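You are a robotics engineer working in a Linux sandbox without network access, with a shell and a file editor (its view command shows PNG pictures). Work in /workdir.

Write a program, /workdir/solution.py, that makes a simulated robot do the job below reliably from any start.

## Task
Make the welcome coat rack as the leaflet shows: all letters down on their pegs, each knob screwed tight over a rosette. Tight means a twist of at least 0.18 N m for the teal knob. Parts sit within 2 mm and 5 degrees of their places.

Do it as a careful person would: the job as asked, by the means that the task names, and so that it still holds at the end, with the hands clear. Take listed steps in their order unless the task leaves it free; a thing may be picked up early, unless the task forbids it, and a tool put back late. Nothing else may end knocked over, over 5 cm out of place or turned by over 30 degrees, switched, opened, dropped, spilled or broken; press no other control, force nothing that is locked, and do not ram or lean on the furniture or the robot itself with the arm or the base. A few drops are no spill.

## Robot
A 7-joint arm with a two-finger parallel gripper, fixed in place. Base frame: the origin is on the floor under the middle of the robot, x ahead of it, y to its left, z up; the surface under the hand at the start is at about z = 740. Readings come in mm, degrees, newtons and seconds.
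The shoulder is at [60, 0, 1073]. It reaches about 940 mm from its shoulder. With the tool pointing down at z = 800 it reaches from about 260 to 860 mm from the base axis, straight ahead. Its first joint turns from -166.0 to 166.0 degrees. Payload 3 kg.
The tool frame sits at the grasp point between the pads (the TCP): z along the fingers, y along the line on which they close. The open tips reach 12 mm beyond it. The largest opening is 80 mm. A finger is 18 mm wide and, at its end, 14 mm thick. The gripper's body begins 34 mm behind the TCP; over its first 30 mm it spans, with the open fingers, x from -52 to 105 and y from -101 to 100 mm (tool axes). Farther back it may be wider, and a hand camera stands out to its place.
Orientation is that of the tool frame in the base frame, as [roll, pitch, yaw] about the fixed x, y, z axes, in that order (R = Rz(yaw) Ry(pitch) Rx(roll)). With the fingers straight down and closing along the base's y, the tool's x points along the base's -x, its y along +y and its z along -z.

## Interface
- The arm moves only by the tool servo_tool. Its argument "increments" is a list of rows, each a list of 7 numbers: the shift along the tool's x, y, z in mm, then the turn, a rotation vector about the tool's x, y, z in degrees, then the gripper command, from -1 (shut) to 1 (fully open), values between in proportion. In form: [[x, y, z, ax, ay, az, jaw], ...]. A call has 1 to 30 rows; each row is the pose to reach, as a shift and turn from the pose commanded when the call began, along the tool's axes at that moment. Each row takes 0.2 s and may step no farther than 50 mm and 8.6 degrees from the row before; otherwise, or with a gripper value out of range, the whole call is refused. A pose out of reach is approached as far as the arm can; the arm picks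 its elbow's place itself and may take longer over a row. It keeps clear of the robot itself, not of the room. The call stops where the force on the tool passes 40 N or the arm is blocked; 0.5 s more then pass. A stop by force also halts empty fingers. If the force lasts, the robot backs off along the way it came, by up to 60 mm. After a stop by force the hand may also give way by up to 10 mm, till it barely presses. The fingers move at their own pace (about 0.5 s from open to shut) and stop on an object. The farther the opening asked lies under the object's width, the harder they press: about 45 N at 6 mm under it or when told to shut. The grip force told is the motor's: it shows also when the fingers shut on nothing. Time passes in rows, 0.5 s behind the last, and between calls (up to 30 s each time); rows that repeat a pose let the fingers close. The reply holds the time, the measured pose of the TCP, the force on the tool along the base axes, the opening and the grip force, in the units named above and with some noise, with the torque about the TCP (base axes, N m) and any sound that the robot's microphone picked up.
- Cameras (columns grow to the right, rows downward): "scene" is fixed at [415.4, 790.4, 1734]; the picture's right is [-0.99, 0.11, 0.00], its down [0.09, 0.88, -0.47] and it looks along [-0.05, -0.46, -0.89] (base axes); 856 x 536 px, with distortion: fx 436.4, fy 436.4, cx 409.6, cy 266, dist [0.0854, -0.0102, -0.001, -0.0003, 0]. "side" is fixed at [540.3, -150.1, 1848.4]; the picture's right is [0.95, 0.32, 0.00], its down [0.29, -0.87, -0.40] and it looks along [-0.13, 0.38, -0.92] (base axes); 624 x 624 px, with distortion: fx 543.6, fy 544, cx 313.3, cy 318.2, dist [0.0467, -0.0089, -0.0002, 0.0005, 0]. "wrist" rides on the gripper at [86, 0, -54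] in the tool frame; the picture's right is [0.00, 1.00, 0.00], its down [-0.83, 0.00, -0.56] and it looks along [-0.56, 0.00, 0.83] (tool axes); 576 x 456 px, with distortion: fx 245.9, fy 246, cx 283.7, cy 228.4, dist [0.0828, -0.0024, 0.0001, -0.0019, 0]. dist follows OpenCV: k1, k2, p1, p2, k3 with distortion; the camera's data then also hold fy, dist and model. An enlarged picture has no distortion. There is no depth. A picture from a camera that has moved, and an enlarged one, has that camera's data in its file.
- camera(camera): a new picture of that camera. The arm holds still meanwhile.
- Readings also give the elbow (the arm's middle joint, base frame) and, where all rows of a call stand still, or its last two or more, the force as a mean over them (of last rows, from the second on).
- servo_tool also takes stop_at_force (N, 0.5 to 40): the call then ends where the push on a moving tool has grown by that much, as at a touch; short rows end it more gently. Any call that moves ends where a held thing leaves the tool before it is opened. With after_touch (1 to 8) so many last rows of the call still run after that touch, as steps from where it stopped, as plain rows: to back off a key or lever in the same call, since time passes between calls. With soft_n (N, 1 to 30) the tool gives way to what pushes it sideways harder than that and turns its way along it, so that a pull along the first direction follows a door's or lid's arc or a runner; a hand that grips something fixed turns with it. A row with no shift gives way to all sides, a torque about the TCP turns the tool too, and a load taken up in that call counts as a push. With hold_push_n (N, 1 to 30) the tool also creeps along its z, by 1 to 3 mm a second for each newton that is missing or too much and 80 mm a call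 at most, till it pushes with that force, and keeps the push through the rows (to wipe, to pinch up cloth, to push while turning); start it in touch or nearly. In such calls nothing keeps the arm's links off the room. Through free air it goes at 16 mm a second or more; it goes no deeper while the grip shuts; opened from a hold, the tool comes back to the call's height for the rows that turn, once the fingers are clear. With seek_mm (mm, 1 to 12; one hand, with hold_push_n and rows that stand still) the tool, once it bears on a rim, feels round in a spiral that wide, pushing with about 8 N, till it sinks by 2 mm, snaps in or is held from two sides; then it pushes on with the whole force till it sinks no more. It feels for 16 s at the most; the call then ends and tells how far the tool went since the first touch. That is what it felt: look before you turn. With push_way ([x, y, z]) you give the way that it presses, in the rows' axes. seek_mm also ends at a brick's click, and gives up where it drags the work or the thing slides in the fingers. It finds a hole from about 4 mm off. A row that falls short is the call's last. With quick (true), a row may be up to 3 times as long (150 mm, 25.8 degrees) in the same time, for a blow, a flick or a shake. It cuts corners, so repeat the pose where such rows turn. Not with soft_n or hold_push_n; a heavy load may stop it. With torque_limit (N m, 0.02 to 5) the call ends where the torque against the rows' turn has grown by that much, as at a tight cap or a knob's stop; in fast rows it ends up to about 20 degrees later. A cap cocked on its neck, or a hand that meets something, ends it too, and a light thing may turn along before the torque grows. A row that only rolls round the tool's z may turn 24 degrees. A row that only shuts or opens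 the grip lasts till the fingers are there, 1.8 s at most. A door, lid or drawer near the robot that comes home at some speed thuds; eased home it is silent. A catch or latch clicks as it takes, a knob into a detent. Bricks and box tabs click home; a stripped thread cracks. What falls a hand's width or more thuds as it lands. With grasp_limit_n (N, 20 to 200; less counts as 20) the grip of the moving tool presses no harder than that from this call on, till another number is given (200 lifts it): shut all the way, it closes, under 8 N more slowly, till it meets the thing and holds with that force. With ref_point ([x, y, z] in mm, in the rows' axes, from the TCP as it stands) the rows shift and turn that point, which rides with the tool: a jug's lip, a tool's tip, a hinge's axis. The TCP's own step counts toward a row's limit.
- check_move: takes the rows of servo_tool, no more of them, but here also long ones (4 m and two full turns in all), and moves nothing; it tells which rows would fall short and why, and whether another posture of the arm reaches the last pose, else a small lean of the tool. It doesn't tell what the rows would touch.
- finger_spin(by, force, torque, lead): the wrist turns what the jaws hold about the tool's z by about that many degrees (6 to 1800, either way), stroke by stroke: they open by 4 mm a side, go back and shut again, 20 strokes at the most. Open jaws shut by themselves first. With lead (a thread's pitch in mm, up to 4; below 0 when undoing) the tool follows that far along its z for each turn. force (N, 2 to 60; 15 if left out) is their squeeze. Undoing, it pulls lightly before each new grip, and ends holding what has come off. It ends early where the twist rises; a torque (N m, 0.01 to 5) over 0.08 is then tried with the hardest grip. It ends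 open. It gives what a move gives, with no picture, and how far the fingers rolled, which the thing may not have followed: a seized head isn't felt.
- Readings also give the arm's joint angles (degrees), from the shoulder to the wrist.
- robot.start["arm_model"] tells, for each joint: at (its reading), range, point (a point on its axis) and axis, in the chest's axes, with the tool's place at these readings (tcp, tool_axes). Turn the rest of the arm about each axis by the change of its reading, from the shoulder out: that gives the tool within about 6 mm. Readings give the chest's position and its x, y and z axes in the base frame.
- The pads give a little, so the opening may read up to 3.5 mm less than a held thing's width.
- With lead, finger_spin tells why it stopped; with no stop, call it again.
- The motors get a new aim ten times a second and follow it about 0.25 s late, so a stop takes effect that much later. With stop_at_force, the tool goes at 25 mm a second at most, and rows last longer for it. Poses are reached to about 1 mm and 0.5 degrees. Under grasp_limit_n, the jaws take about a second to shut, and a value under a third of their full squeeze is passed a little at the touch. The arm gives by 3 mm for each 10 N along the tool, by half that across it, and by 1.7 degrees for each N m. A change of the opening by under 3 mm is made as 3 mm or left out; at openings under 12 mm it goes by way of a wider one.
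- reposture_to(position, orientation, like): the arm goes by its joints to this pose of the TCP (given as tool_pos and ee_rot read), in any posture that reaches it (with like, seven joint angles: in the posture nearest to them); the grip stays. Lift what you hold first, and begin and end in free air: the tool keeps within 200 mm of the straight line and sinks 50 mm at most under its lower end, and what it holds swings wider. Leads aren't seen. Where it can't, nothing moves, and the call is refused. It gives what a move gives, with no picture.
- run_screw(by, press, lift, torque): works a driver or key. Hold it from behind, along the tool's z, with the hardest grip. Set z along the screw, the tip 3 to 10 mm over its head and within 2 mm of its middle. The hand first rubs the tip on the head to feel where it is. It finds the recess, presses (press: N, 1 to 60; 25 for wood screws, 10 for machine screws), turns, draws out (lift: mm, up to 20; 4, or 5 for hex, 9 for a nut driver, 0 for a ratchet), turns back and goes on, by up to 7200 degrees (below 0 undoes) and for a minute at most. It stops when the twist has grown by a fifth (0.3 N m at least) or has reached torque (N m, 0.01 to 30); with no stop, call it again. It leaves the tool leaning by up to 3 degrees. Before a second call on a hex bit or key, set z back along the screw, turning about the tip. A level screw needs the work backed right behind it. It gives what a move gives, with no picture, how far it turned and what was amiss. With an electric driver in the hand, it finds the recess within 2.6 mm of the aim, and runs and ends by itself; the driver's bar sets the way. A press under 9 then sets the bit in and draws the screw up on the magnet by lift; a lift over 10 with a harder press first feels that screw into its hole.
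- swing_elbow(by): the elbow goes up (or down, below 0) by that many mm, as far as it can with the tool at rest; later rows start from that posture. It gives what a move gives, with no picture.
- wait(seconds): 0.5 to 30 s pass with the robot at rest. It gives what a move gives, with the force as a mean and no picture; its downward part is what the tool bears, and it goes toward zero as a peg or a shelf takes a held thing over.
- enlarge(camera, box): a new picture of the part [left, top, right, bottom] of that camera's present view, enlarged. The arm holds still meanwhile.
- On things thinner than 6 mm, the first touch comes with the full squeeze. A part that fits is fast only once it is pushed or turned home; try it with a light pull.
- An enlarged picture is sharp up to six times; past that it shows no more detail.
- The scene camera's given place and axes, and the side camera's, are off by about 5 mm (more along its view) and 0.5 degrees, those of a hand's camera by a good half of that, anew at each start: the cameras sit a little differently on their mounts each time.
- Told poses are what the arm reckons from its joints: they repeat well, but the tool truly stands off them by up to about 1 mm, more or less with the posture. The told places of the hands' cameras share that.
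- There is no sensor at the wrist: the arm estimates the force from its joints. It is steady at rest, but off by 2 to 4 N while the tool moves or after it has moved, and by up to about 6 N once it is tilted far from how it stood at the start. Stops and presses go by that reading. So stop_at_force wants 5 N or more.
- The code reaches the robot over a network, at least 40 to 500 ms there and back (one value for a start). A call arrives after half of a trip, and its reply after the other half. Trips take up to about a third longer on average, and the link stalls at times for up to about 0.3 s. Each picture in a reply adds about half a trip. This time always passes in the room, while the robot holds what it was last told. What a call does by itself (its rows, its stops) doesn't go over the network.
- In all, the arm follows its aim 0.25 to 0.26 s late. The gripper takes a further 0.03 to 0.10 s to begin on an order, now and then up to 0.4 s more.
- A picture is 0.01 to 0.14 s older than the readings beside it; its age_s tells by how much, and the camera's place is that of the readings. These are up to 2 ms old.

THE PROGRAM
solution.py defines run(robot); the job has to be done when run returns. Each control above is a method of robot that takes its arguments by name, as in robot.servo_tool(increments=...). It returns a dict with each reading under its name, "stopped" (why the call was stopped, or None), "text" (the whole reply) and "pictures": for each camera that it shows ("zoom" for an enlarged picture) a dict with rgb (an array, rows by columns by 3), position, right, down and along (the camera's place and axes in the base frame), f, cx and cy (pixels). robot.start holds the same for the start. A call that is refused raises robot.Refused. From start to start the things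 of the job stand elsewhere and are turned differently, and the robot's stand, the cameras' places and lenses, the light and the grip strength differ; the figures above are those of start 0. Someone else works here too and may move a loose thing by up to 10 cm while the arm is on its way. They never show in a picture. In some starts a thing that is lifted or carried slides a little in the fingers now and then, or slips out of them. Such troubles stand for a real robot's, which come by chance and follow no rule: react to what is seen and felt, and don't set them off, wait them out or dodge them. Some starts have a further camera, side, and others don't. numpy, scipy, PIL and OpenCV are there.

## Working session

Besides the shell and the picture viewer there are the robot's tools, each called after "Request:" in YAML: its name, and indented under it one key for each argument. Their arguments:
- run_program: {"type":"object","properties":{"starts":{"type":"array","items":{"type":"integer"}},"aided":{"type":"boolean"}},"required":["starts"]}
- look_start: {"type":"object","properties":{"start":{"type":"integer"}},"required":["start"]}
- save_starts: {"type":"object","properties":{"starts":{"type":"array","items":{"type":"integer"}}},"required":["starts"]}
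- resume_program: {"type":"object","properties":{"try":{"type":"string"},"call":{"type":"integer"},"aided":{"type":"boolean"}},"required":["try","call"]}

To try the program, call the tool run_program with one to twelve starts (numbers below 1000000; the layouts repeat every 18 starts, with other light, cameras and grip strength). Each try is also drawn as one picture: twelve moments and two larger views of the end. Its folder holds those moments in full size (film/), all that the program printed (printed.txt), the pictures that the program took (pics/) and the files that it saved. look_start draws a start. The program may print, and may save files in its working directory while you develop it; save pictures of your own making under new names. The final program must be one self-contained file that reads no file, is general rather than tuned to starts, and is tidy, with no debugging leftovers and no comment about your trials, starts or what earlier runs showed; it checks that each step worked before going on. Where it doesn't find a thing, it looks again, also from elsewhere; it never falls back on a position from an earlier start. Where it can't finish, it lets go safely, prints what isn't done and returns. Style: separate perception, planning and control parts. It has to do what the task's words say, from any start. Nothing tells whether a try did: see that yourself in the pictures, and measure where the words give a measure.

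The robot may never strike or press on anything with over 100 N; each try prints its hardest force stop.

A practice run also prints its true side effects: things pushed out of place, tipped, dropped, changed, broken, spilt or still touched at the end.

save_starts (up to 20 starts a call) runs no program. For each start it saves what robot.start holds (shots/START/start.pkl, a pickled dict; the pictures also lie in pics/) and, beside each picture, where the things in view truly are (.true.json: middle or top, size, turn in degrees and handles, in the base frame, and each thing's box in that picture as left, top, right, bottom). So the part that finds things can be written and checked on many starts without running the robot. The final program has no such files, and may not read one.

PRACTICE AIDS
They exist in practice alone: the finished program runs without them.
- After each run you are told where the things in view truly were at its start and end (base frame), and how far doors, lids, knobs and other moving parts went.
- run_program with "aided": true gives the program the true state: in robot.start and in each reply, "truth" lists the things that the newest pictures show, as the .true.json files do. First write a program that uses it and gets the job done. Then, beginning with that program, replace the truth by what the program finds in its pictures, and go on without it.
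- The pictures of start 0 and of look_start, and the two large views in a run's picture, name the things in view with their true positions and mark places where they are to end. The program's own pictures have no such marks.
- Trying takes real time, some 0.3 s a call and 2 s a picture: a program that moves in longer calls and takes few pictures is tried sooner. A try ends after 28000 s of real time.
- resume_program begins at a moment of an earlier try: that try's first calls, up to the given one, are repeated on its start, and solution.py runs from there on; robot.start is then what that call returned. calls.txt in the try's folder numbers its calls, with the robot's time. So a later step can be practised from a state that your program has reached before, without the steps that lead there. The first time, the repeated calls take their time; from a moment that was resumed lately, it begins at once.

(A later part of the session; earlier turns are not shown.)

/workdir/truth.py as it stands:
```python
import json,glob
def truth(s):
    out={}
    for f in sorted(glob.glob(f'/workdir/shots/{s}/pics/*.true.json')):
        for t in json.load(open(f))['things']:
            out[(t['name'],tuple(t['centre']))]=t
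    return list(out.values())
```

```bash
cd /workdir; cat src/c_perception.py
```

```text
# ======================================================================================
# Perception: from pictures to poses
# ======================================================================================

TABLE_HEIGHT = 740.0
WOOD_TONE = np.array([4.79, 4.56, 4.23])


def told_pose(picture):
    axes = np.column_stack([picture["right"], picture["down"], picture["along"]])
    return make_pose(picture["position"], Rotation.from_matrix(axes).as_matrix())


class View:
    """A picture with its camera's geometry, and the solids known to stand in its way."""

    def __init__(self, picture, pose=None, screens=()):
        self.pose = told_pose(picture) if pose is None else pose
        self.focal = np.array([picture["f"], picture.get("fy", picture["f"])])
        self.centre = np.array([picture["cx"], picture["cy"]])
        self.lens = picture.get("dist", np.zeros(5))
        self.size = np.array(picture["rgb"].shape[1::-1])
        self.screens = list(screens)
        self.light = picture["rgb"].astype(np.float32) + 8
        tone = np.log(self.light[::2, ::2])
        wood = tone[(np.abs(np.diff(tone - WOOD_TONE)) < 0.14).all(axis=2)]
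        self.wood = np.median(wood, axis=0) if len(wood) > 800 else WOOD_TONE

    @property
    def eye(self):
        return self.pose[:3, 3]

    def project(self, points):
        local = (points - self.eye) @ self.pose[:3, :3]
        x, y = np.clip(local[:, :2] / np.maximum(local[:, 2:], 1e-3), -2.5, 2.5).T
        k1, k2, p1, p2, k3 = self.lens
        r2 = x * x + y * y
        gain = 1 + r2 * (k1 + r2 * (k2 + r2 * k3))
        bent = np.c_[x * gain + 2 * p1 * x * y + p2 * (r2 + 2 * x * x),
                     y * gain + 2 * p2 * x * y + p1 * (r2 + 2 * y * y)]
        return bent * self.focal + self.centre

    def shows(self, points, screens=()):
        """For each point, whether it is in the picture and behind nothing that is known."""
        pixels = self.project(points)
        seen = ((pixels > 4) & (pixels < self.size - 5)).all(axis=1)
        for screen in [*self.screens, *screens]:
            seen[seen] = ~screen.hides(points[seen], self.eye)
        return seen

    def colours(self, pixels):
        return np.stack([map_coordinates(self.light[..., channel], [pixels[..., 1], pixels[..., 0]],
                                         order=1, mode="nearest") for channel in range(3)], axis=-1)

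    def tones(self, points):
        """The logarithm of each point's colour, relative to that of the table's wood."""
        return np.log(self.colours(self.project(points))) - self.wood

    def contrast(self, pixels, normals, offsets):
        """How sharply the colour changes along each normal, at each of the evenly spaced offsets."""
        colours = self.colours(pixels[:, None] + offsets[None, :, None] * normals[:, None])
        pitch = offsets[1] - offsets[0]
        slope = gaussian_filter1d(colours, 0.7 / pitch, axis=1, order=1, mode="nearest") / pitch
        slope /= colours.mean(axis=1, keepdims=True)
        grey = slope.mean(axis=2, keepdims=True)
        return np.linalg.norm(0.3 * grey + 1.5 * (slope - grey), axis=2)


# ---- fitting a shape's edges to a picture

EDGE_CONTRAST = 0.02
LEAST_SUPPORT = 0.55
SURE_SUPPORT = 0.62
SEARCH_STEPS = np.random.default_rng(0).normal(size=(3000, 6)) * np.linspace(0, 3, 3000).clip(0, 1)[:, None]


@dataclass
class Fit:
    pose: np.ndarray
    support: float = 0.0
    edge_count: int = 0
    information: np.ndarray = None


def expected_edges(view, shape, pose, pivot, screens):
    """The shape's visible edges: pixels, normals, expected scatter, and how steps of the pivot
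    frame move each along its normal."""
    points, along, slack = shape.edges(apply(invert(pose), view.eye))
    points, along = apply(pose, points), along @ pose[:3, :3].T
    seen = view.shows(points, screens)
    points, along, slack = points[seen], along[seen], slack[seen]
    pixels = view.project(points)
    normals = unit(view.project(points + 0.1 * along) - pixels)[:, ::-1] * [1, -1]
    local = apply(invert(pivot), points)
    motion = np.column_stack([((view.project(apply(nudged(pivot, 0.01 * step), local)) - pixels)
                               * normals).sum(axis=1) * 100 for step in np.eye(6)])
    scatter = np.hypot(0.5, slack * np.linalg.norm(motion[:, :3], axis=1))
    return pixels, normals, scatter, motion


def shift_merits(view, pixels, normals, shifts):
    """For each row of shifts along the normals, how much contrast the shifted edges lie on."""
    reach = min(math.ceil(np.abs(shifts).max()) + 2, 80)
    contrast = view.contrast(pixels, normals, np.arange(-reach, reach + 0.1, 0.5))
    merit = gaussian_filter1d(contrast / (contrast + 2 * EDGE_CONTRAST), 1 + 0.2 * shifts.std(), axis=1)
    index = np.clip(np.round(2 * (shifts + reach)).astype(int), 0, 4 * reach)
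    return merit[np.arange(len(pixels)), index].sum(axis=1)


def nearest_edges(view, pixels, normals, reach):
    """For each expected edge, the offset of the real one beside it; NaN where there is none."""
    offsets = np.arange(-reach.max() - 2, reach.max() + 2, 0.25)
    contrast = view.contrast(pixels, normals, offsets)
    before, here, after = contrast[:, :-2], contrast[:, 1:-1], contrast[:, 2:]
    nearness = np.maximum(1 - (offsets[1:-1] / reach[:, None]) ** 2, 0)
    merit = np.sqrt(here) * nearness * ((here >= before) & (here > after) & (here > EDGE_CONTRAST))
    best = np.arange(len(pixels)), merit.argmax(axis=1)
    bend = np.minimum((before - 2 * here + after)[best], -1e-9)
    found = offsets[1:-1][best[1]] + 0.125 * (before - after)[best] / bend
    return np.where(merit[best] > 0, found, np.nan)


def fit_shape(views, shape, guess, spread, pivot=None, screens=(), search=True):
    """The pose near the guess at which the shape's edges lie on those of the pictures.

    spread gives the doubt about the guess, as a step of the pivot frame (the shape's own if none)."""
    pivot = guess if pivot is None else pivot
    hold, spread = invert(pivot) @ guess, np.maximum(spread, 1e-3)
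    moved = pivot
    for stage in [1.0, 0.4] * search + [None] * 3:
        sets = [(view, *expected_edges(view, shape, moved @ hold, moved, screens)) for view in views]
        sets = [edges for edges in sets if len(edges[1]) >= 20]
        if not sets:
            return Fit(guess)
        if stage:
            steps = SEARCH_STEPS * stage * spread
            merits = sum(shift_merits(view, pixels, normals, steps @ motion.T)
                         for view, pixels, normals, _, motion in sets)
            moved = nudged(moved, steps[merits.argmax()])
            continue
        offsets, scatter, motion = (np.concatenate(column) for column in zip(*(
            (nearest_edges(view, pixels, normals, 1.5 + 2.5 * scatter), scatter, motion)
            for view, pixels, normals, scatter, motion in sets)))
        found = np.isfinite(offsets)
        rows, targets = (motion / scatter[:, None])[found], (offsets / scatter)[found]
        drift, step = step_between(pivot, moved), np.zeros(6)
        for _ in range(6):
            weighted = rows / (1 + (targets - rows @ step) ** 2)[:, None]
            information = weighted.T @ rows
            step = np.linalg.solve(information + np.diag(spread ** -2),
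                                   weighted.T @ targets - drift / spread ** 2)
        moved = nudged(moved, step)
    support = (np.abs(targets - rows @ step) < 1).sum() / len(offsets)
    return Fit(moved @ hold, support, len(offsets), information)


def mount_correction(views, fits):
    """How the hand camera truly sits against its told place, and where the plank truly lies, from
    fits of the plank in several uncorrected views."""
    level = fits[0].pose
    level = level_pose(*level[:2, 3], TABLE_HEIGHT + PLANK_THICKNESS, heading(level[:3, 0]))
    doubt = np.array([3, 3, 3, 0.4, 0.4, 0.4, 50, 50, 1.0, 0.05, 0.05, 10])
    roots = [np.linalg.cholesky(np.linalg.inv(np.linalg.inv(fit.information) + np.diag(
        [0.02, 0.02, 0.02, 0.001, 0.001, 0.001]))).T for fit in fits]

    def misfit(values):
        plank = nudged(level, values[6:])
        return np.concatenate([values / doubt] + [
            root @ step_between(fit.pose, view.pose @ invert(nudged(view.pose, values[:6])) @ plank)
            for view, fit, root in zip(views, fits, roots)])

    values = least_squares(misfit, np.zeros(12), loss="soft_l1", f_scale=2.0).x
    return values[:6], nudged(level, values[6:])


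# ---- finding things in a map of the table

class Overhead:
    """Views blended into a map of a level patch, as if seen from straight above."""

    def __init__(self, views, frame, size, grain, screens=()):
        self.frame, self.grain = frame, grain
        self.half = np.ceil(np.divide(size, 2 * grain)).astype(int)
        xs, ys = np.meshgrid(*(np.arange(-n, n + 1) * grain for n in self.half))
        self.points = apply(frame, at_height(np.c_[xs.ravel(), ys.ravel()], 0))
        total, weight = np.zeros((xs.size, 3)), np.zeros(xs.size)
        for view in views:
            seen = view.shows(self.points, screens)
            sight = view.eye - self.points[seen]
            worth = (sight[:, 2] / (sight ** 2).sum(axis=1) * 300) ** 6
            total[seen] += view.tones(self.points[seen]) * worth[:, None]
            weight[seen] += worth
        self.seen = (weight > 0).reshape(xs.shape)
        tone = total / np.maximum(weight, 1e-30)[:, None]
        self.tones = np.float32(tone.reshape(*xs.shape, 3))
        self.red, self.blue = self.tones[..., 0], self.tones[..., 2]

    def stencil(self, draw, size, yaw):
        """The values of draw at the points of a square patch that is turned by yaw."""
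        count = math.ceil(size / 2 / self.grain)
        xs, ys = np.meshgrid(*[np.arange(-count, count + 1) * self.grain] * 2)
        return np.float32(draw(np.stack([xs, ys], axis=-1) @ turn([0, 0, yaw])[:2, :2]))

    def matches(self, layer, draw, size, yaws, least, apart, normalised=False):
        """The (score, pose) of places where the layer looks like draw, best first. draw gives +1
        on the thing, -1 around it and 0 elsewhere."""
        best, best_yaw = np.full(layer.shape, -np.inf), np.zeros(layer.shape)
        for yaw in yaws:
            stencil = self.stencil(draw, size, yaw)
            inside, around = np.float32(stencil > 0), np.float32(stencil < 0)
            score = self.mean(layer, inside) - self.mean(layer, around)
            if normalised:
                both, share = inside + around, inside.sum() / (inside + around).sum()
                variance = self.mean(layer ** 2, both) - self.mean(layer, both) ** 2
                score *= np.sqrt(share * (1 - share) / (variance + 0.01))
            best_yaw[score > best] = yaw
            best = np.maximum(best, score)
        found = []
        while best.max() > least and len(found) < 12:
            row, column = np.unravel_index(best.argmax(), best.shape)
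            place = (np.array([column, row]) - self.half) * self.grain
            found.append((best.max(), self.frame @ level_pose(*place, 0, best_yaw[row, column])))
            cv2.circle(best, (int(column), int(row)), int(apart / self.grain), -np.inf, -1)
        return found

    @staticmethod
    def mean(layer, mask):
        return cv2.filter2D(layer, -1, mask / mask.sum(), borderType=cv2.BORDER_CONSTANT)


def framed_box(points, half, border):
    beyond = (np.abs(points) - half).max(axis=-1)
    return 2.0 * (beyond < 0) - (beyond < border)


def find_plank(views, around, size, shoulder):
    """The plank's rough pose in a square about a point, turned with its pegs away from the robot."""
    top = Overhead(views, level_pose(*around[:2], TABLE_HEIGHT + PLANK_THICKNESS), (size, size), 4.0)
    blueness = np.clip(top.blue - top.red - 0.45, -0.4, 0.4) * top.seen
    found = top.matches(blueness, lambda p: framed_box(p, PLANK_HALF, 30), 580, range(0, 180, 2), 0.3, size)
    if not found:
        return None
    pose = found[0][1]
    return pose if pose[:3, 1] @ (pose[:3, 3] - shoulder) > 0 else pose @ level_pose(0, 0, 0, 180)


@dataclass
class Table:
    """The table top: a frame at its middle, turned about like the plank, and half its sides."""
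    frame: np.ndarray
    half: np.ndarray

    def margin(self, points):
        """How far inside the edges each point lies."""
        return (self.half - np.abs(apply(invert(self.frame), points)[..., :2])).min(axis=-1)


def find_table(views, plank):
    frame = shifted(plank @ level_pose(0, 100, 0), -PLANK_THICKNESS * UP)
    top = Overhead(views, frame, (1500, 1100), 3.0)
    wood = top.seen & (np.abs(top.red - top.blue) < 0.22) & (top.red > -0.9)
    wood = cv2.morphologyEx(np.uint8(wood), cv2.MORPH_OPEN, np.ones((7, 7)))
    wood[PLANK.solid.at(plank).grown(40).distance(top.points).reshape(wood.shape) < 0] = 1
    labels = cv2.connectedComponents(wood)[1]
    cells = np.argwhere(labels == labels[top.half[1] - round(100 / top.grain), top.half[0]])
    points = (cells[:, ::-1] - top.half) * top.grain
    boxes = {yaw: np.percentile(points @ turn([0, 0, yaw])[:2, :2], [0.3, 99.7], axis=0)
             for yaw in np.arange(-25, 25.1, 0.5)}
    yaw = min(boxes, key=lambda yaw: np.prod(np.diff(boxes[yaw], axis=0)))
    low, high = boxes[yaw]
    return Table(frame @ level_pose(0, 0, 0, yaw) @ level_pose(*(low + high) / 2, 0), (high - low) / 2 + 3)


def find_leaflet(views, plank):
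    """The pose of the middle of the leaflet's lower edge, which stands behind the plank."""
    frame = shifted(plank @ level_pose(0, 190, 0), -PLANK_THICKNESS * UP)
    top = Overhead(views, frame, (900, 420), 3.0, [PLANK.solid.at(plank)])
    paper = np.clip(top.blue, 0, 0.7) * top.seen

    def lower_margin(points):
        points = points - [0, 9]
        return framed_box(points, (LEAFLET_HALF_WIDTH, 9), 24) * (points[..., 1] < 9)

    found = top.matches(paper, lower_margin, 490, range(-30, 31), 0.3, 900)
    return found[0][1] if found else None


def letter_stencil(kind):
    slab = SHAPES[kind].pieces[0]
    return lambda points: 2.0 * slab.covers(points) - (SHAPES[kind].solid.distance(
        np.dstack([points, np.ones(points.shape[:2])])) < 7)


def disc_stencil(radius):
    return lambda points: (2.0 * (np.linalg.norm(points, axis=-1) < radius)
                           - (np.linalg.norm(points, axis=-1) < radius + 8))


def likeness(kind, tones):
    """How much each tone looks like a part of this kind, from 0 to 1."""
    red, green, blue = np.moveaxis(tones, -1, 0)
    warmth, yellowness = red - green, green - blue
    gold = np.minimum(yellowness, warmth + 0.35) / 0.3
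    teal = np.minimum(0.57 * yellowness - 0.82 * warmth, -warmth) / 0.15
    pale = np.minimum((0.35 - np.abs(blue - red - 0.5)) / 0.15, (blue + 0.5) / 0.5)
    return np.clip({"rosette": gold, "knob": teal}.get(kind, pale), 0, 1)


def likely_places(views, table, screens):
    """The (score, kind, rough pose) of all that looks like a part lying on the table."""
    def overhead(height):
        top = Overhead(views, shifted(table.frame, height * UP), 2 * table.half + 60, 2.0, screens)
        return top, top.seen & (table.margin(top.points) > -5).reshape(top.seen.shape)

    top, valid = overhead(LETTER_THICKNESS)
    pale = np.clip(top.blue, 0, 1.2) * valid
    found = {kind: top.matches(pale, letter_stencil(kind), 106, range(0, 360, 6), 0.6, 40, True)
             for kind in LETTER_OUTLINES}
    top, valid = overhead(8.0)
    found["rosette"] = top.matches(likeness("rosette", top.tones) * valid, disc_stencil(24), 66, [0], 0.4, 40)
    top, valid = overhead(27.0)
    found["knob"] = top.matches(likeness("knob", top.tones) * valid, disc_stencil(18), 54, [0], 0.4, 34)
    return [(score, kind, shifted(pose, (table.frame[2, 3] - pose[2, 3]) * UP))
            for kind, places in found.items() for score, pose in places]


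def clearest_views(views, point, screens):
    """The views that show a point, those with the nearest and steepest look at it first."""
    def worth(view):
        sight = view.eye - point
        return sight[2] / (sight @ sight)

    around = point + at_height(arc(30, 30, count=6), 10)
    return sorted((view for view in views if view.shows(around, screens).sum() >= 4), key=worth, reverse=True)


YAW_GUESSES = {"O": range(0, 180, 15), "rosette": (0, 10, 20)}
LEAST_MERIT = {"rosette": 1.0, "knob": 1.0}


def fit_lying(view, kind, guess, doubt, screens):
    """The fit of a part that stands level at the guess's height, about doubt mm from the guess."""
    spread = np.array([doubt, doubt, 0.1, 0.05, 0.05, 0.0 if kind == "knob" else 4.0])
    return max((fit_shape([view], SHAPES[kind], guess @ level_pose(0, 0, 0, yaw), spread, screens=screens)
                for yaw in YAW_GUESSES.get(kind, (0,))), key=lambda fit: fit.support)


ROLLING_KINDS = ("C", "O", "W")


def fit_held(view, part, tool):
    """The fit of a part in the fingers, given its pose in the tool frame. It may have slid there, and a
    letter that the pads do not square may also have rolled between them."""
    shape = SHAPES[part.kind]
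    for slip in (1, 3):
        fit = fit_shape([view], shape, tool @ part.pose, slip * np.array([2, 0.5, 2, 0.5, 4, 0.5]), tool)
        if fit.support > LEAST_SUPPORT:
            break
    if part.kind not in ROLLING_KINDS:
        return fit
    spread = np.array([1, 0.5, 1, 0.5, 2, 2])
    fit = max((fit_shape([view], shape, fit.pose @ level_pose(0, 0, 0, yaw), spread, search=False)
               for yaw in range(-12, 13, 3)), key=lambda fit: fit.support)
    return fit_shape([view], shape, fit.pose, spread, search=False)


def find_parts(views, table, screens, wanted):
    """The parts on the table, as many of each kind as the list of wanted kinds has."""
    guesses = []
    for score, kind, pose in likely_places(views, table, screens):
        for view in clearest_views(views, pose[:3, 3], screens)[:2]:
            fit = fit_lying(view, kind, pose, 3.0, screens)
            if score + fit.support > LEAST_MERIT.get(kind, 1.3):
                guesses.append((score + fit.support, Part(kind, fit.pose)))
    distinct, parts = [], []
    for _, part in sorted(guesses, key=lambda guess: -guess[0]):
        if all(level_distance(part.pose, other.pose) > 35 for other in distinct):
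            distinct.append(part)
            if sum(other.kind == part.kind for other in parts) < wanted.count(part.kind):
                parts.append(part)
    return parts


# ---- finding a part that lies anyhow, as after a fall

def stray_places(views, table, kind, known):
    """The points of the table near which a kind's colour shows, beside the known solids; best first."""
    top = Overhead(views, table.frame, 2 * table.half + 60, 3.0, [solid.grown(4) for solid in known])
    valid = top.seen & (table.margin(top.points) > 0).reshape(top.seen.shape)
    found = top.matches(likeness(kind, top.tones) * valid, disc_stencil(24), 66, [0], 0.25, 70)
    return [pose[:3, 3] for _, pose in found]


def attitudes(kind):
    """Rotations that cover the ways in which a part can come to lie."""
    rotations = []
    for tilt in range(0, 181 if kind in ONE_SIDED_KINDS else 91, 30):
        count = max(round(12 * math.sin(math.radians(tilt))), 1)
        rotations += [turn([*axis, 0]) for axis in arc(tilt, tilt, count=count)]
    yaws = (0,) if kind in ROUND_KINDS else range(0, 360, 15)
    return [rotation @ turn([0, 0, yaw]) for rotation in rotations for yaw in yaws]


def colour_cells(views, kind, points, screens):
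    """For each point in space, how much it looks like a kind of part in every view that shows it."""
    value, witnesses = np.ones(len(points)), np.zeros(len(points))
    for view in views:
        seen = value > 0.3
        seen[seen] = view.shows(points[seen], screens)
        value[seen] = np.minimum(value[seen], likeness(kind, view.tones(points[seen])))
        witnesses += seen
    return value * (value > 0.3) * (witnesses > 1)


def placements(views, kind, point, screens):
    """For each attitude, the pose near a point in which the part's bulk lies most on its colour;
    best first."""
    grain, border = 2.5, 36
    places = np.moveaxis(np.mgrid[-90:90:grain, -90:90:grain, 1:70:grain], 0, -1) + [*point[:2], TABLE_HEIGHT]
    cells = colour_cells(views, kind, places.reshape(-1, 3), screens).reshape(places.shape[:3])
    anchors = np.random.default_rng(0).permutation(np.argwhere(cells > 0.5))[:6000]
    padded = np.pad(cells, border)
    strides, found = np.array(padded.strides) // padded.itemsize, []
    for rotation in attitudes(kind) if len(anchors) else []:
        bulk = SHAPES[kind].bulk @ rotation.T
        offsets = np.round((bulk - bulk[0]) / grain).astype(int)
        scores = padded.ravel()[((anchors + border) @ strides)[:, None] + offsets @ strides].mean(axis=1)
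        found.append((scores.max(), make_pose(places[tuple(anchors[scores.argmax()])] - bulk[0], rotation)))
    return [pose for score, pose in sorted(found, key=lambda entry: -entry[0]) if score > 0.3]


def fit_stray(views, kind, point, screens):
    """The fit of a part that lies in any attitude near a point, from close views of several sides."""
    shape, fits = SHAPES[kind], [Fit(pose) for pose in placements(views, kind, point, screens)]
    for count, shift, angle in ((48, 2.5, 9.0), (12, 1.5, 5.0), (4, 0.7, 2.5)):
        spread = np.repeat([shift, angle], 3)
        fits = [fit_shape(views, shape, fit.pose, spread, fit.pose @ shape.middle, screens) for fit in fits[:count]]
        fits.sort(key=lambda fit: (0.4 - fit.support) * max(fit.edge_count, 100))
    return fits[0] if fits else Fit(np.eye(4))
```

```bash
cd /workdir; cat dev/shim.py dev/t_plan.py dev/t_hook.py dev/lg.sh dev/ed.py dev/lib.py; cat dev/exp/resume_knob.py dev/exp/drag.py dev/exp/flips.py
```

```text
# ---- development shim
import pickle as _pk, time as _tm
_log = open('log.txt', 'w', buffering=1)
def log(*a): print(*a, file=_log)
np.set_printoptions(precision=2, suppress=True, linewidth=200)
class _Spy:
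    def __init__(s, robot): s._r = robot; s.start = robot.start; s.Refused = robot.Refused; s.n = 0; s.last = robot.start; s.truth = robot.start.get('truth')
    def __getattr__(s, name):
        def call(**kw):
            s.n += 1
            try: r = getattr(s._r, name)(**kw)
            except s.Refused as e: log('REFUSED', name, e); print('refused', name); s.n -= 1; raise
            if name in ('camera', 'enlarge'):
                d = dict(r); d['reading'] = {k: v for k, v in s.last.items() if k != 'pictures'}; d['load'] = _state.get('arm') and _state['arm'].load and (_state['arm'].load.kind, _state['arm'].load.pose); d['bench'] = _state.get('job') and _bench(); d['mount'] = _state.get('arm') and _state['arm'].mount
                _pk.dump(d, open(f'v{s.n:04d}.pkl', 'wb')); log(f'#{s.n} picture {kw}'); s.truth = r.get('truth')
            elif name == 'check_move': log(f'#{s.n} check', r['text'])
            else:
                s.last = r; o = {k: v for k, v in kw.items() if k not in ('increments', 'position', 'orientation', 'like')}
                extra = [x for x in r['text'].split('\n') if not any(x.startswith(k) for k in ('time', 'tool_pos', 'ee_rot', 'ft_force', 'moment', 'finger_gap', 'grip_force', 'chest', 'joints allow', 'elbow', 'joint angles', 'mean force')) and 'so far' not in x]
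                log(f'#{s.n} t{r["time"]} {name[:5]} n{len(kw.get("increments", []))}', o or '', r['tool_pos'], r['ee_rot'], 'F', r['ft_force'], 'gap', r['finger_gap'], 'j', [round(x) for x in r['joint angles']], *extra)
            return r
        return call
_state = {}
_init = Arm.__init__
def _init2(self, robot): _init(self, robot); _state['arm'] = self
Arm.__init__ = _init2
def _bench():
    b = _state['job'].bench
    return dict(plank=b.plank, table=b.table and (b.table.frame, b.table.half), leaflet=b.leaflet, filled=[s.filled for s in b.seats], loose=[(p.kind, p.pose) for p in b.loose], hint=_state.get('hint'))
if 'Job' in globals():
    _jinit = Job.__init__
    def _jinit2(self, robot): _jinit(self, robot); _state['job'] = self
    Job.__init__ = _jinit2
_fit = fit_shape
def fit_shape(view, shape, guess, spread, pivot=None, screens=(), search=True):
    f = _fit(view, shape, guess, spread, pivot, screens, search)
    if not _state.get('quiet'):
        name = [k for k, v in SHAPES.items() if v is shape] or ['plank']
        p = guess if pivot is None else pivot
        log('   fit', name[0], f'{f.support:.2f}/{f.edge_count}', step_between(p, f.pose @ invert(guess) @ p), 'at', f.pose[:3, 3])
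    return f
_find = find_parts
def find_parts(*a, **k):
    _state['quiet'] = True; r = _find(*a, **k); _state['quiet'] = False
    log('   parts', [(p.kind, *np.round(p.pose[:2, 3]).astype(int).tolist()) for p in r]); return r
_fs = fit_stray
def fit_stray(views, kind, *a):
    _state['quiet'] = True; f = _fs(views, kind, *a); _state['quiet'] = False; p = Part(kind, f.pose)
    log('   stray', kind, f'{f.support:.2f}/{f.edge_count}', p.middle, f'tilt {p.tilt:.1f} yaw {yaw_of(f.pose):.0f}'); return f
def _traced(cls, name, show=lambda *a: ''):
    inner = getattr(cls, name)
    def outer(self, *a, **k):
        log(f'>> {name}', show(*a))
        try: return inner(self, *a, **k)
        except Setback as e:
            if not getattr(e, 'seen', 0):
                e.seen = 1; log('!! SETBACK', e); print(f'#{_state["arm"].robot.n} {name}: {str(e)[:70]}')
            raise
    setattr(cls, name, outer)
def _tr(t):
    a, b = to_stance(t.pick_pose), to_stance(t.goal @ t.grip.pose)
    return f'{t.part.kind} {"seat" if t.seat else "HOOK" if t.grip.hooks else "RELOC"} cost {t.cost:.1f} from {a.round(0)} to {b.round(0)} width {t.grip.width}'
if 'Job' in globals():
    _traced(Job, 'fill', lambda s: f'{s.kind} {s.place}'); _traced(Job, 'carry_out', _tr)
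    for _n in ('approach', 'recover', 'prepare', 'thread_on', 'screw_tight', 'lay_down', 'withdraw'): _traced(Job, _n)
    _traced(Pilot, 'park'); _traced(Scout, 'examine', lambda p: f'{p.kind} {p.middle}')
_run = run
def run(robot):
    _run(_Spy(robot))
from lib import *
mo=pickle.load(open('mount.pkl','rb')); fu=pickle.load(open('furn.pkl','rb'))
def bench_of(s):
    m,pl=mo[s]; tf,half,leaf=fu[s]
    return Bench(pl,table=Table(tf,half),leaflet=leaf,loose=[Part(k,level_pose(c[0],c[1],740,y)) for k,c,y in things(s) if k!='plank'])
def simulate(b,routes=False):
    roll=180; line=[]; st=to_stance(hand_pose(apply(b.plank,[0,-100,200]),heading(b.plank[:3,0])-90)); worst=99
    for seat in b.seats:
        P=Planner(b,seat)
        for k in range(5):
            t=P.plan(st[3])
            if t is None: line.append(f'!!{seat.kind}'); seat.filled=True; break
            pk=to_stance(t.pick_pose); en=to_stance(t.goal@t.grip.pose)
            if routes:
                for a,g,load in ((st,shifted(t.pick_pose,LOOK_HEIGHT*UP),None),(pk+[0,0,42,0,0,0],shifted(t.goal@t.grip.pose,(42 if not t.seat else 30 if t.part.kind!='rosette' else 40)*UP),Part(t.part.kind,invert(t.grip.pose)))):
                    if load and t.grip.hooks: continue
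                    if load: b.loose.remove(t.part)
                    r=plan_route(b,a,g,t.grip.opening,load); hand=Cluster(hand_solids(t.grip.opening)+HAND_FITTINGS+([load.solid] if load else [])); ob=b.obstacles()
                    c=min(clearance(ob,hand,p) for u,v in zip([a]+r,r) for p in glide(u,v,10)); worst=min(worst,c)
                    if c<4: line.append(f'[route {c:.0f} n{len(r)}]')
                    if load: b.loose.append(t.part)
            st=en+[0,0,42,0,0,0]
            if t.seat: 
                b.loose.remove(t.part); seat.filled=True; line.append(f'{seat.kind[0]}{t.cost:.0f}'); break
            line.append(f'<{t.part.kind[0]}{"HOOK"*t.grip.hooks} p{-pk[5]:.0f} r{pk[3]:.0f}>{en[3]:.0f} R{np.linalg.norm(pk[:2]):.0f}>{np.linalg.norm(en[:2]):.0f} d{level_distance(t.part.pose,t.goal):.0f} c{t.cost:.0f}>'); t.part.pose=t.goal
    return line,worst
if __name__=='__main__':
  for s in map(int,sys.argv[1:]):
    t0=time.time(); line,w=simulate(bench_of(s),True); print(s,'%.0fs'%(time.time()-t0),' '.join(line),'worst %.0f'%w)
from t_map import *
ims=[]
for s,k in ((15,'C'),(1,'E'),(16,'E'),(2,'L'),(17,'rosette'),(13,'rosette')):
    b=bench_of(s); p=max((p for p in b.loose if p.kind==k),key=lambda p:np.linalg.norm(p.pose[:2,3]-SHOULDER[:2]))
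    order='W E L C O M E rosette knob'.split(); i=order.index(k) if k!='E' else 6
    b.loose=[q for q in b.loose if q.kind in order[i:] and (q.kind!='E' or k!='E' or q is p)]; ob=b.obstacles(but=p); body=Cluster([SHAPES[k].solid]); out=heading(p.pose[:3,3]-SHOULDER); allr=[]
    for bearing in range(-45,46,15):
        pull=-turn([0,0,out+bearing])[:,0]; rows=[]
        for g in make_hooks(k,pull@p.pose[:3,:2]):
            T=p.pose@g.pose; st=to_stance(T); r=(spare_reach(T),spare_roll(T),ob.clearance(hand_cluster(80.),T),ob.clearance(WRIST,wrist_frame(T)),clearance(ob,hand_cluster(80.),shifted(T,42*UP)),clearance(ob,hand_cluster(80.),shifted(T,30*pull)))
            rows.append((min(r),*r,st[3],-st[5],st[4])); allr.append((min(r),T))
        rows.sort(reverse=True)
        if rows and rows[0][0]>-8: print(s,bearing,[int(ob.clearance(body,shifted(p.pose,d*pull))) for d in (0,20,40)],[tuple(int(x) for x in r[1:]) for r in rows[:1]])
    T=max(allr,key=lambda x:x[0])[1]
    ims.append(draw(b,[x.at(T).corners for x in hand_solids(80)+HAND_FITTINGS]+[apply(wrist_frame(T),WRIST.corners)]))
mont(ims,3,600,430,'/tmp/m.png')
#!/bin/bash
# lg.sh RUN FROM TO : log lines between two call numbers
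awk -v a=$2 -v b=$3 '/^#[0-9]+/{n=substr($1,2)+0} n>=a && n<=b' /workdir/runs/$1/log.txt | grep -v ' picture ' | sed -e 's/the force on the tool changed by as much as was asked.*/TOUCH/' -e "s/{'stop_at_force': \([0-9]*\).0}/f\1/" -e 's/ servo / /' -e 's/; the commanded pose is now the measured one//' -e 's/, / /g' | cut -c1-${4:-210}
def sub(path, old, new):
    s=open(path).read(); assert s.count(old)==1,(path,old,s.count(old)); open(path,'w').write(s.replace(old,new))
def between(path, a, b, new):
    s=open(path).read(); assert s.count(a)==1,(a,s.count(a)); i=s.index(a); j=s.index(b,i+1); open(path,'w').write(s[:i]+new+s[j:])
A,B,C,D,E,F=['/workdir/src/'+n+'.py' for n in 'a_geometry b_shapes c_perception d_planning e_control f_job'.split()]
import glob,os,sys
sys.path.insert(0,'/workdir/dev')
_src=''.join(open(f).read() for f in sorted(glob.glob('/workdir/src/*.py')))
open('/tmp/_all.py','w').write(_src)
exec(compile(_src,'/tmp/_all.py','exec'))
from data import *
from mont import mont
import time
np.set_printoptions(precision=2,suppress=True,linewidth=200)
def tool_of(rd): return make_pose(rd["tool_pos"], Rotation.from_euler("xyz", rd["ee_rot"], degrees=True).as_matrix())
def mkview(r,rd=None,corr=None):
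    rd=rd or r['reading']; T=tool_of(rd); p=list(r['pictures'].values())[0]
    v=View(p,None,[b.grown(1.5).at(T) for b in hand_solids(rd['finger_gap'])]); v.rgb=p['rgb']; v.tool=T
    if corr is not None: v.pose=nudged(v.pose,corr) if corr.shape==(6,) else T@corr
    return v
def overlay(v,shape,pose,screens=(),scale=2,im=None,crop=False):
    im=cv2.resize(v.rgb[:,:,::-1],None,fx=scale,fy=scale,interpolation=cv2.INTER_CUBIC) if im is None else im
    px,n,sc,m=expected_edges(v,shape,pose,pose,screens)
    off=nearest_edges(v,px,n,1.5+2.5*sc)
    for p,o,s in zip(px,off,sc):
        c=(0,255,0) if abs(o)<s else (0,0,255) if np.isfinite(o) else (255,0,255)
        q=((p+.5)*scale-.5); cv2.circle(im,(int(q[0]*16),int(q[1]*16)),20,c,-1,cv2.LINE_AA,4)
    if crop:
        lo=np.maximum((px.min(0)-12)*scale,0).astype(int); hi=((px.max(0)+12)*scale).astype(int); im=im[lo[1]:hi[1],lo[0]:hi[0]]
    return im
SH=np.array([60,0,1073.])
def true_plank(s):
    k,c,y=[t for t in things(s) if t[0]=='plank'][0]; return level_pose(c[0],c[1],762,y)
def load(run,n):
    d=pickle.load(open(f'/workdir/runs/{run}/v{n:04d}.pkl','rb')); cam=list(d['pictures'])[0]
    v=mkview(d,corr=d['mount'] if cam=='wrist' else None); v.load=d.get('load'); v.gap=d['reading']['finger_gap']; v.truth=d.get('truth') or []; return v
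def tposes(v,name):
    out=[]
    for t in v.truth:
        if name in t['name']:
            c=t['centre']; dz={'plank':1,'knob':-18,'rosette':-5}.get(t['name'].split()[-1],-8); out.append(level_pose(c[0],c[1],c[2]+dz,t['yaw']))
    return out
def sheet(ims,cols,w,h,path='/tmp/m.png'): mont(ims,cols,w,h,path)

# ---- experiment: go on with the knobs, with L and rosettes seated
def _assemble(self):
    for s in self.bench.seats: s.filled = s.kind in ('L', 'rosette')
    self.prepare()
    self.fill(self.bench.seats[10])
Job.assemble = _assemble
_run2 = run
def run(robot):
    robot.start['pictures'] = robot.camera(camera='wrist')['pictures']
    _run2(robot)
def tr(robot,name,near):
    t=[x for x in robot.truth if name in x['name']]
    t=min(t,key=lambda x:np.hypot(*(np.array(x['centre'][:2])-near))) if t else None
    return t and (t['centre'],t['yaw'])
def tilted(contact,roll,pitch,lean):
    az=heading(np.array(contact)-SHOULDER)
    P=hand_pose([0,0,0],az+roll,pitch)@make_pose([0,0,0],turn([lean,0,0]))
    c=apply(P,box_corners((-9,9),(-14,14),(12.5,))); low=c[c[:,2]<c[:,2].min()+0.5].mean(0)
    return shifted(P,np.array(contact)-low)
def run(robot):
    a=Arm(robot); a.move(shifted(a.pose,(1045-a.pose[2,3])*UP))
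    # reach limit in free air, over the letters
    az=52
    a.opening=0
    for pitch in (0,25,45):
        d=turn([0,0,az])[:,0]
        for w in (695,703,708,712,716):
            r=600
            while True:
                H=hand_pose(SHOULDER*[1,1,0]+r*d+[0,0,820],az+350,pitch)
                if WRIST_REACH-spare_reach(H)>w: break
                r+=0.5
            try: a.move(H)
            except Setback as e: log('SB',e)
            log('reach',pitch,w,r,step_between(H,a.pose))
    for name,near,roll,pitch,lean,depth in (('letter O',(463,565),350,30,0,3),('letter C',(595,524),290,20,25,3),('letter W',(499,466),180,0,0,3),('rosette',(472,-226),180,-15,0,3),('letter L',(378,584),180,-20,0,1.5)):
        top=756 if 'letter' in name else 750
        rad=unit(np.r_[np.array(near)-SHOULDER[:2],0])
        c=np.r_[near,top]-rad*(20 if name[-1] in 'OCe' else 0)
        if name[-1]=='L': c=apply(level_pose(378,584,756,95),[-12,-10,0])
        H=tilted(c,roll,pitch,lean)
        try:
            a.move(shifted(a.pose,(860-a.pose[2,3])*UP)); a.move(shifted(H,100*UP)); a.move(shifted(H,30*UP)); a.look(); log(name,'before',tr(robot,name,near))
            a.move(shifted(H,4*UP)); a.lower(shifted(H,-depth*UP),1,15)
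            way=-rad*30
            for k in (1,2):
                a.follow(glide(a.stance,stance_from(a.stance,shifted(H,k*way-depth*UP)),4))
            a.look(); a.rise(40); a.look(); log(name,'after',tr(robot,name,near))
        except Setback as e: log('SB',e)

# ---- experiment: let parts fall from a pitched hand so that they land anyhow
import random as _random
_thread_on = Job.thread_on
def _thread_on2(self, seat, goal):
    arm, bench, spy = self.arm, self.bench, self.arm.robot
    rnd = _state.setdefault('rnd', _random.Random(int(abs(bench.plank[0, 3])) + 5)); done = _state.setdefault('dropped', [])
    if seat not in done:
        done.append(seat)
        obstacles, hand = bench.obstacles(), hand_cluster(80.0)
        for _ in range(20000):
            p = apply(bench.table.frame, [*(bench.table.half * [rnd.uniform(-1, 1), rnd.uniform(-1, 1)]), rnd.uniform(55, 75)])
            pose = hand_pose(p, rnd.uniform(0, 360), rnd.choice((-1, 1)) * rnd.uniform(75, 95))
            if bench.table.margin(p) > 110 and obstacles.clearance(Cluster([SHAPES['knob'].solid]), make_pose(p * [1, 1, 0] + 740 * UP)) > 35 and awkwardness(obstacles, pose, 80.0, 6) < math.inf: break
        else:
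            print('no drop pose'); return _thread_on(self, seat, goal)
        self.pilot.travel(shifted(pose, 50 * UP)); arm.move(pose, 12.0)
        tilt = angle_between((arm.pose @ arm.load.pose)[:3, 2], UP)
        arm.set_opening(self.grip.opening); arm.load = None; arm.move(shifted(pose, 50 * UP), 12.0)
        log('FORCED DROP', seat.kind, p, tilt)
        e = Setback('forced drop'); e.seen = 1; _state['drop'] = seat.kind; raise e
    return _thread_on(self, seat, goal)
Job.thread_on = _thread_on2
_recover = Job.recover
def _recover2(self, planner):
    _recover(self, planner)
    if _state.pop('drop', None): print(f'#{self.arm.robot.n} dropped', planner.seat.kind, [(round(p.tilt), round(p.middle[2])) for p in self.bench.strays()], self.scout.missing_kinds() or '')
Job.recover = _recover2
def _assemble(self):
    self.prepare()
    for seat in self.bench.seats:
        if seat.kind in ('L', 'rosette', 'knob'):
            try: self.fill(seat)
            except Setback as e:
                print('GAVE UP', seat.kind, e); raise
Job.assemble = _assemble
Job.screw_tight = lambda self, seat: self.arm.spin(360, 0.26)
_seated = Scout.is_seated
Scout.is_seated = lambda self, seat, goal, view: seat.kind == 'knob' or _seated(self, seat, goal, view)
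```

```bash
cd /workdir; ls runs/033_start124 | head -30; dev/lg.sh 033_start124 160 260 230; cat dev/t_map.py; cat dev/data.py
```

```text
calls.txt
film
film.png
pics
printed.txt
solution.py
from t_plan import *
def draw(b,extra=(),S=0.62):
    im=np.full((500,700,3),255,np.uint8); T=invert(b.table.frame)
    def px(P): q=apply(T,P); return np.int32(np.c_[350+q[:,0]*S,220-q[:,1]*S])
    def poly(P,c,t=1): cv2.polylines(im,[cv2.convexHull(px(P))],True,c,t,cv2.LINE_AA)
    poly(apply(b.table.frame,box_corners(*(b.table.half[:,None]*[-1,1]),(0,))),(0,0,0))
    poly(PLANK.solid.at(b.plank).corners,(255,0,0)); poly(LEAFLET.at(b.leaflet).corners,(128,128,128))
    for r in (740,800): cv2.polylines(im,[px(at_height(arc(r,r,count=200,centre=SHOULDER[:2]),740))],True,(0,200,200))
    for p in b.loose:
        if p.kind in LETTER_OUTLINES: cv2.fillPoly(im,[px(apply(p.pose,at_height(o,0))) for o in LETTER_OUTLINES[p.kind]],(0,0,200))
        else: poly(p.solid.corners,(0,150,200) if p.kind=='rosette' else (120,120,0),2)
    for P in extra: poly(P,(0,160,0))
    return im
if __name__=='__main__':
  ims=[]
  for s,k in ((1,'E'),(2,'L'),(7,'O'),(9,'C'),(13,'rosette'),(15,'C'),(16,'E'),(16,'knob'),(17,'rosette')):
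    b=bench_of(s); p=max((p for p in b.loose if p.kind==k),key=lambda p:np.linalg.norm(p.pose[:2,3]-SHOULDER[:2]))
    im=draw(b,[apply(p.pose,at_height(arc(50,50),0))]); cv2.putText(im,f'{s} {k}',(5,20),0,.7,(0,0,0)); ims.append(im)
    ob=b.obstacles(but=p); rows=[]
    for g in ALL_GRIPS[k]:
        T=p.pose@g.pose; st=to_stance(T); rows.append((min(spare_reach(T),spare_roll(T),clearance(ob,hand_cluster(g.opening),T)),spare_reach(T),spare_roll(T),ob.clearance(hand_cluster(g.opening),T),ob.clearance(WRIST,wrist_frame(T)),st[3],-st[5]))
    print(s,k,'R%.0f'%np.linalg.norm(p.pose[:2,3]-SHOULDER[:2]),'edge %.0f'%b.table.margin(p.pose[:3,3]),[tuple(int(x) for x in r[1:]) for r in sorted(rows,reverse=True)[:4]])
  mont(ims,3,660,470,'/tmp/m.png')
import sys,glob,pickle,json,numpy as np
sys.path.insert(0,'/workdir')
from truth import truth
LEAF={0:(735,433,-44),1:(578,585,-42),2:(622,520,-57),3:(632,477,-49),4:(631,631,-47),5:(615,488,-45),6:(601,662,-47),7:(663,573,-51),8:(588,666,-48),9:(663,599,-46),10:(847,-58,-93),11:(763,183,-96),12:(833,-77,-90),13:(598,565,-43),14:(795,401,-45),15:(584,559,-46),16:(605,552,-47),17:(723,536,-44)}
def folder(s): return glob.glob(f'/workdir/runs/00[89]_start{s}')[0]
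def shot(s,n): return pickle.load(open(f'{folder(s)}/{n}.pkl','rb'))
def kind(n): return n.split()[1].upper() if 'letter' in n else n.split()[-1]
def things(s): return [(kind(t['name']),t['centre'],t['yaw']) for t in truth(s) if 'leaflet' not in t['name']]awk: fatal: cannot open file `/workdir/runs/033_start124/log.txt' for reading: No such file or directory
```

```bash
cd /workdir; cat runs/033_start124/printed.txt | head; sed -n 150,240p runs/033_start124/calls.txt | cut -c1-200; ls runs/033_start124/pics | tail -40; ls runs | tail -16
```

```text
Stopped: no E is within reach.
Not fitted: E, rosette, rosette, rosette, knob, knob, knob
150 309.9 s servo_tool
151 313.3 s servo_tool
152 315.3 s servo_tool
153 316.8 s servo_tool
154 317.1 s camera
155 318.5 s servo_tool
156 321.1 s servo_tool
157 322.7 s servo_tool
158 324.6 s servo_tool
159 326.4 s servo_tool
160 328.2 s servo_tool
161 329.6 s servo_tool
162 331.4 s servo_tool
163 334.0 s servo_tool
164 337.9 s reposture_to
165 339.5 s reposture_to
166 339.8 s camera
167 343.0 s reposture_to
168 343.3 s camera
169 345.5 s reposture_to
170 345.8 s camera
171 348.5 s reposture_to
172 348.8 s camera
173 350.7 s reposture_to
174 350.9 s camera
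175 353.8 s reposture_to
176 354.1 s camera
177 378.4 s reposture_to
178 382.1 s servo_tool
179 383.4 s servo_tool
180 385.0 s servo_tool
181 385.3 s camera
182 387.0 s servo_tool
183 388.4 s servo_tool
184 394.4 s servo_tool
185 395.8 s servo_tool
186 396.1 s camera
187 397.4 s servo_tool
188 399.2 s servo_tool
189 399.5 s camera
190 400.9 s servo_tool
191 402.4 s servo_tool
192 402.8 s camera
193 412.3 s servo_tool
194 415.5 s servo_tool
195 418.0 s reposture_to
196 419.8 s reposture_to
197 420.1 s camera
198 423.9 s reposture_to
199 424.1 s camera
200 426.4 s reposture_to
201 426.7 s camera
202 428.5 s reposture_to
203 428.8 s camera
204 430.7 s reposture_to
205 431.0 s camera
206 433.9 s reposture_to
207 434.1 s camera
208 451.5 s reposture_to
209 453.1 s reposture_to
210 453.4 s camera
211 456.5 s reposture_to
212 456.8 s camera
213 459.0 s reposture_to
214 459.3 s camera
215 461.9 s reposture_to
216 462.1 s camera
217 464.0 s reposture_to
218 464.3 s camera
219 467.1 s reposture_to
220 467.6 s camera
221 485.9 s reposture_to
222 487.6 s reposture_to
223 487.9 s camera
224 490.9 s reposture_to
225 491.1 s camera
226 494.1 s reposture_to
227 494.4 s camera
228 496.4 s reposture_to
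229 496.8 s camera
230 498.7 s reposture_to
231 499.1 s camera
232 501.9 s reposture_to
233 502.2 s camera
234 520.7 s reposture_to
224_wrist.json
224_wrist.png
227_wrist.json
227_wrist.png
232_wrist.json
232_wrist.png
235_wrist.json
235_wrist.png
237_wrist.json
237_wrist.png
239_wrist.json
239_wrist.png
241_wrist.json
241_wrist.png
243_wrist.json
243_wrist.png
247_wrist.json
247_wrist.png
249_wrist.json
249_wrist.png
251_wrist.json
251_wrist.png
253_wrist.json
253_wrist.png
255_wrist.json
255_wrist.png
257_wrist.json
257_wrist.png
261_wrist.json
261_wrist.png
263_wrist.json
263_wrist.png
265_wrist.json
265_wrist.png
267_wrist.json
267_wrist.png
269_wrist.json
269_wrist.png
271_wrist.json
271_wrist.png
032_start108
032_start115
032_start117
033_start119
033_start120
033_start121
033_start122
033_start123
033_start124
033_start125
033_start126
033_start127
033_start128
033_start129
033_start130
034_start130
```

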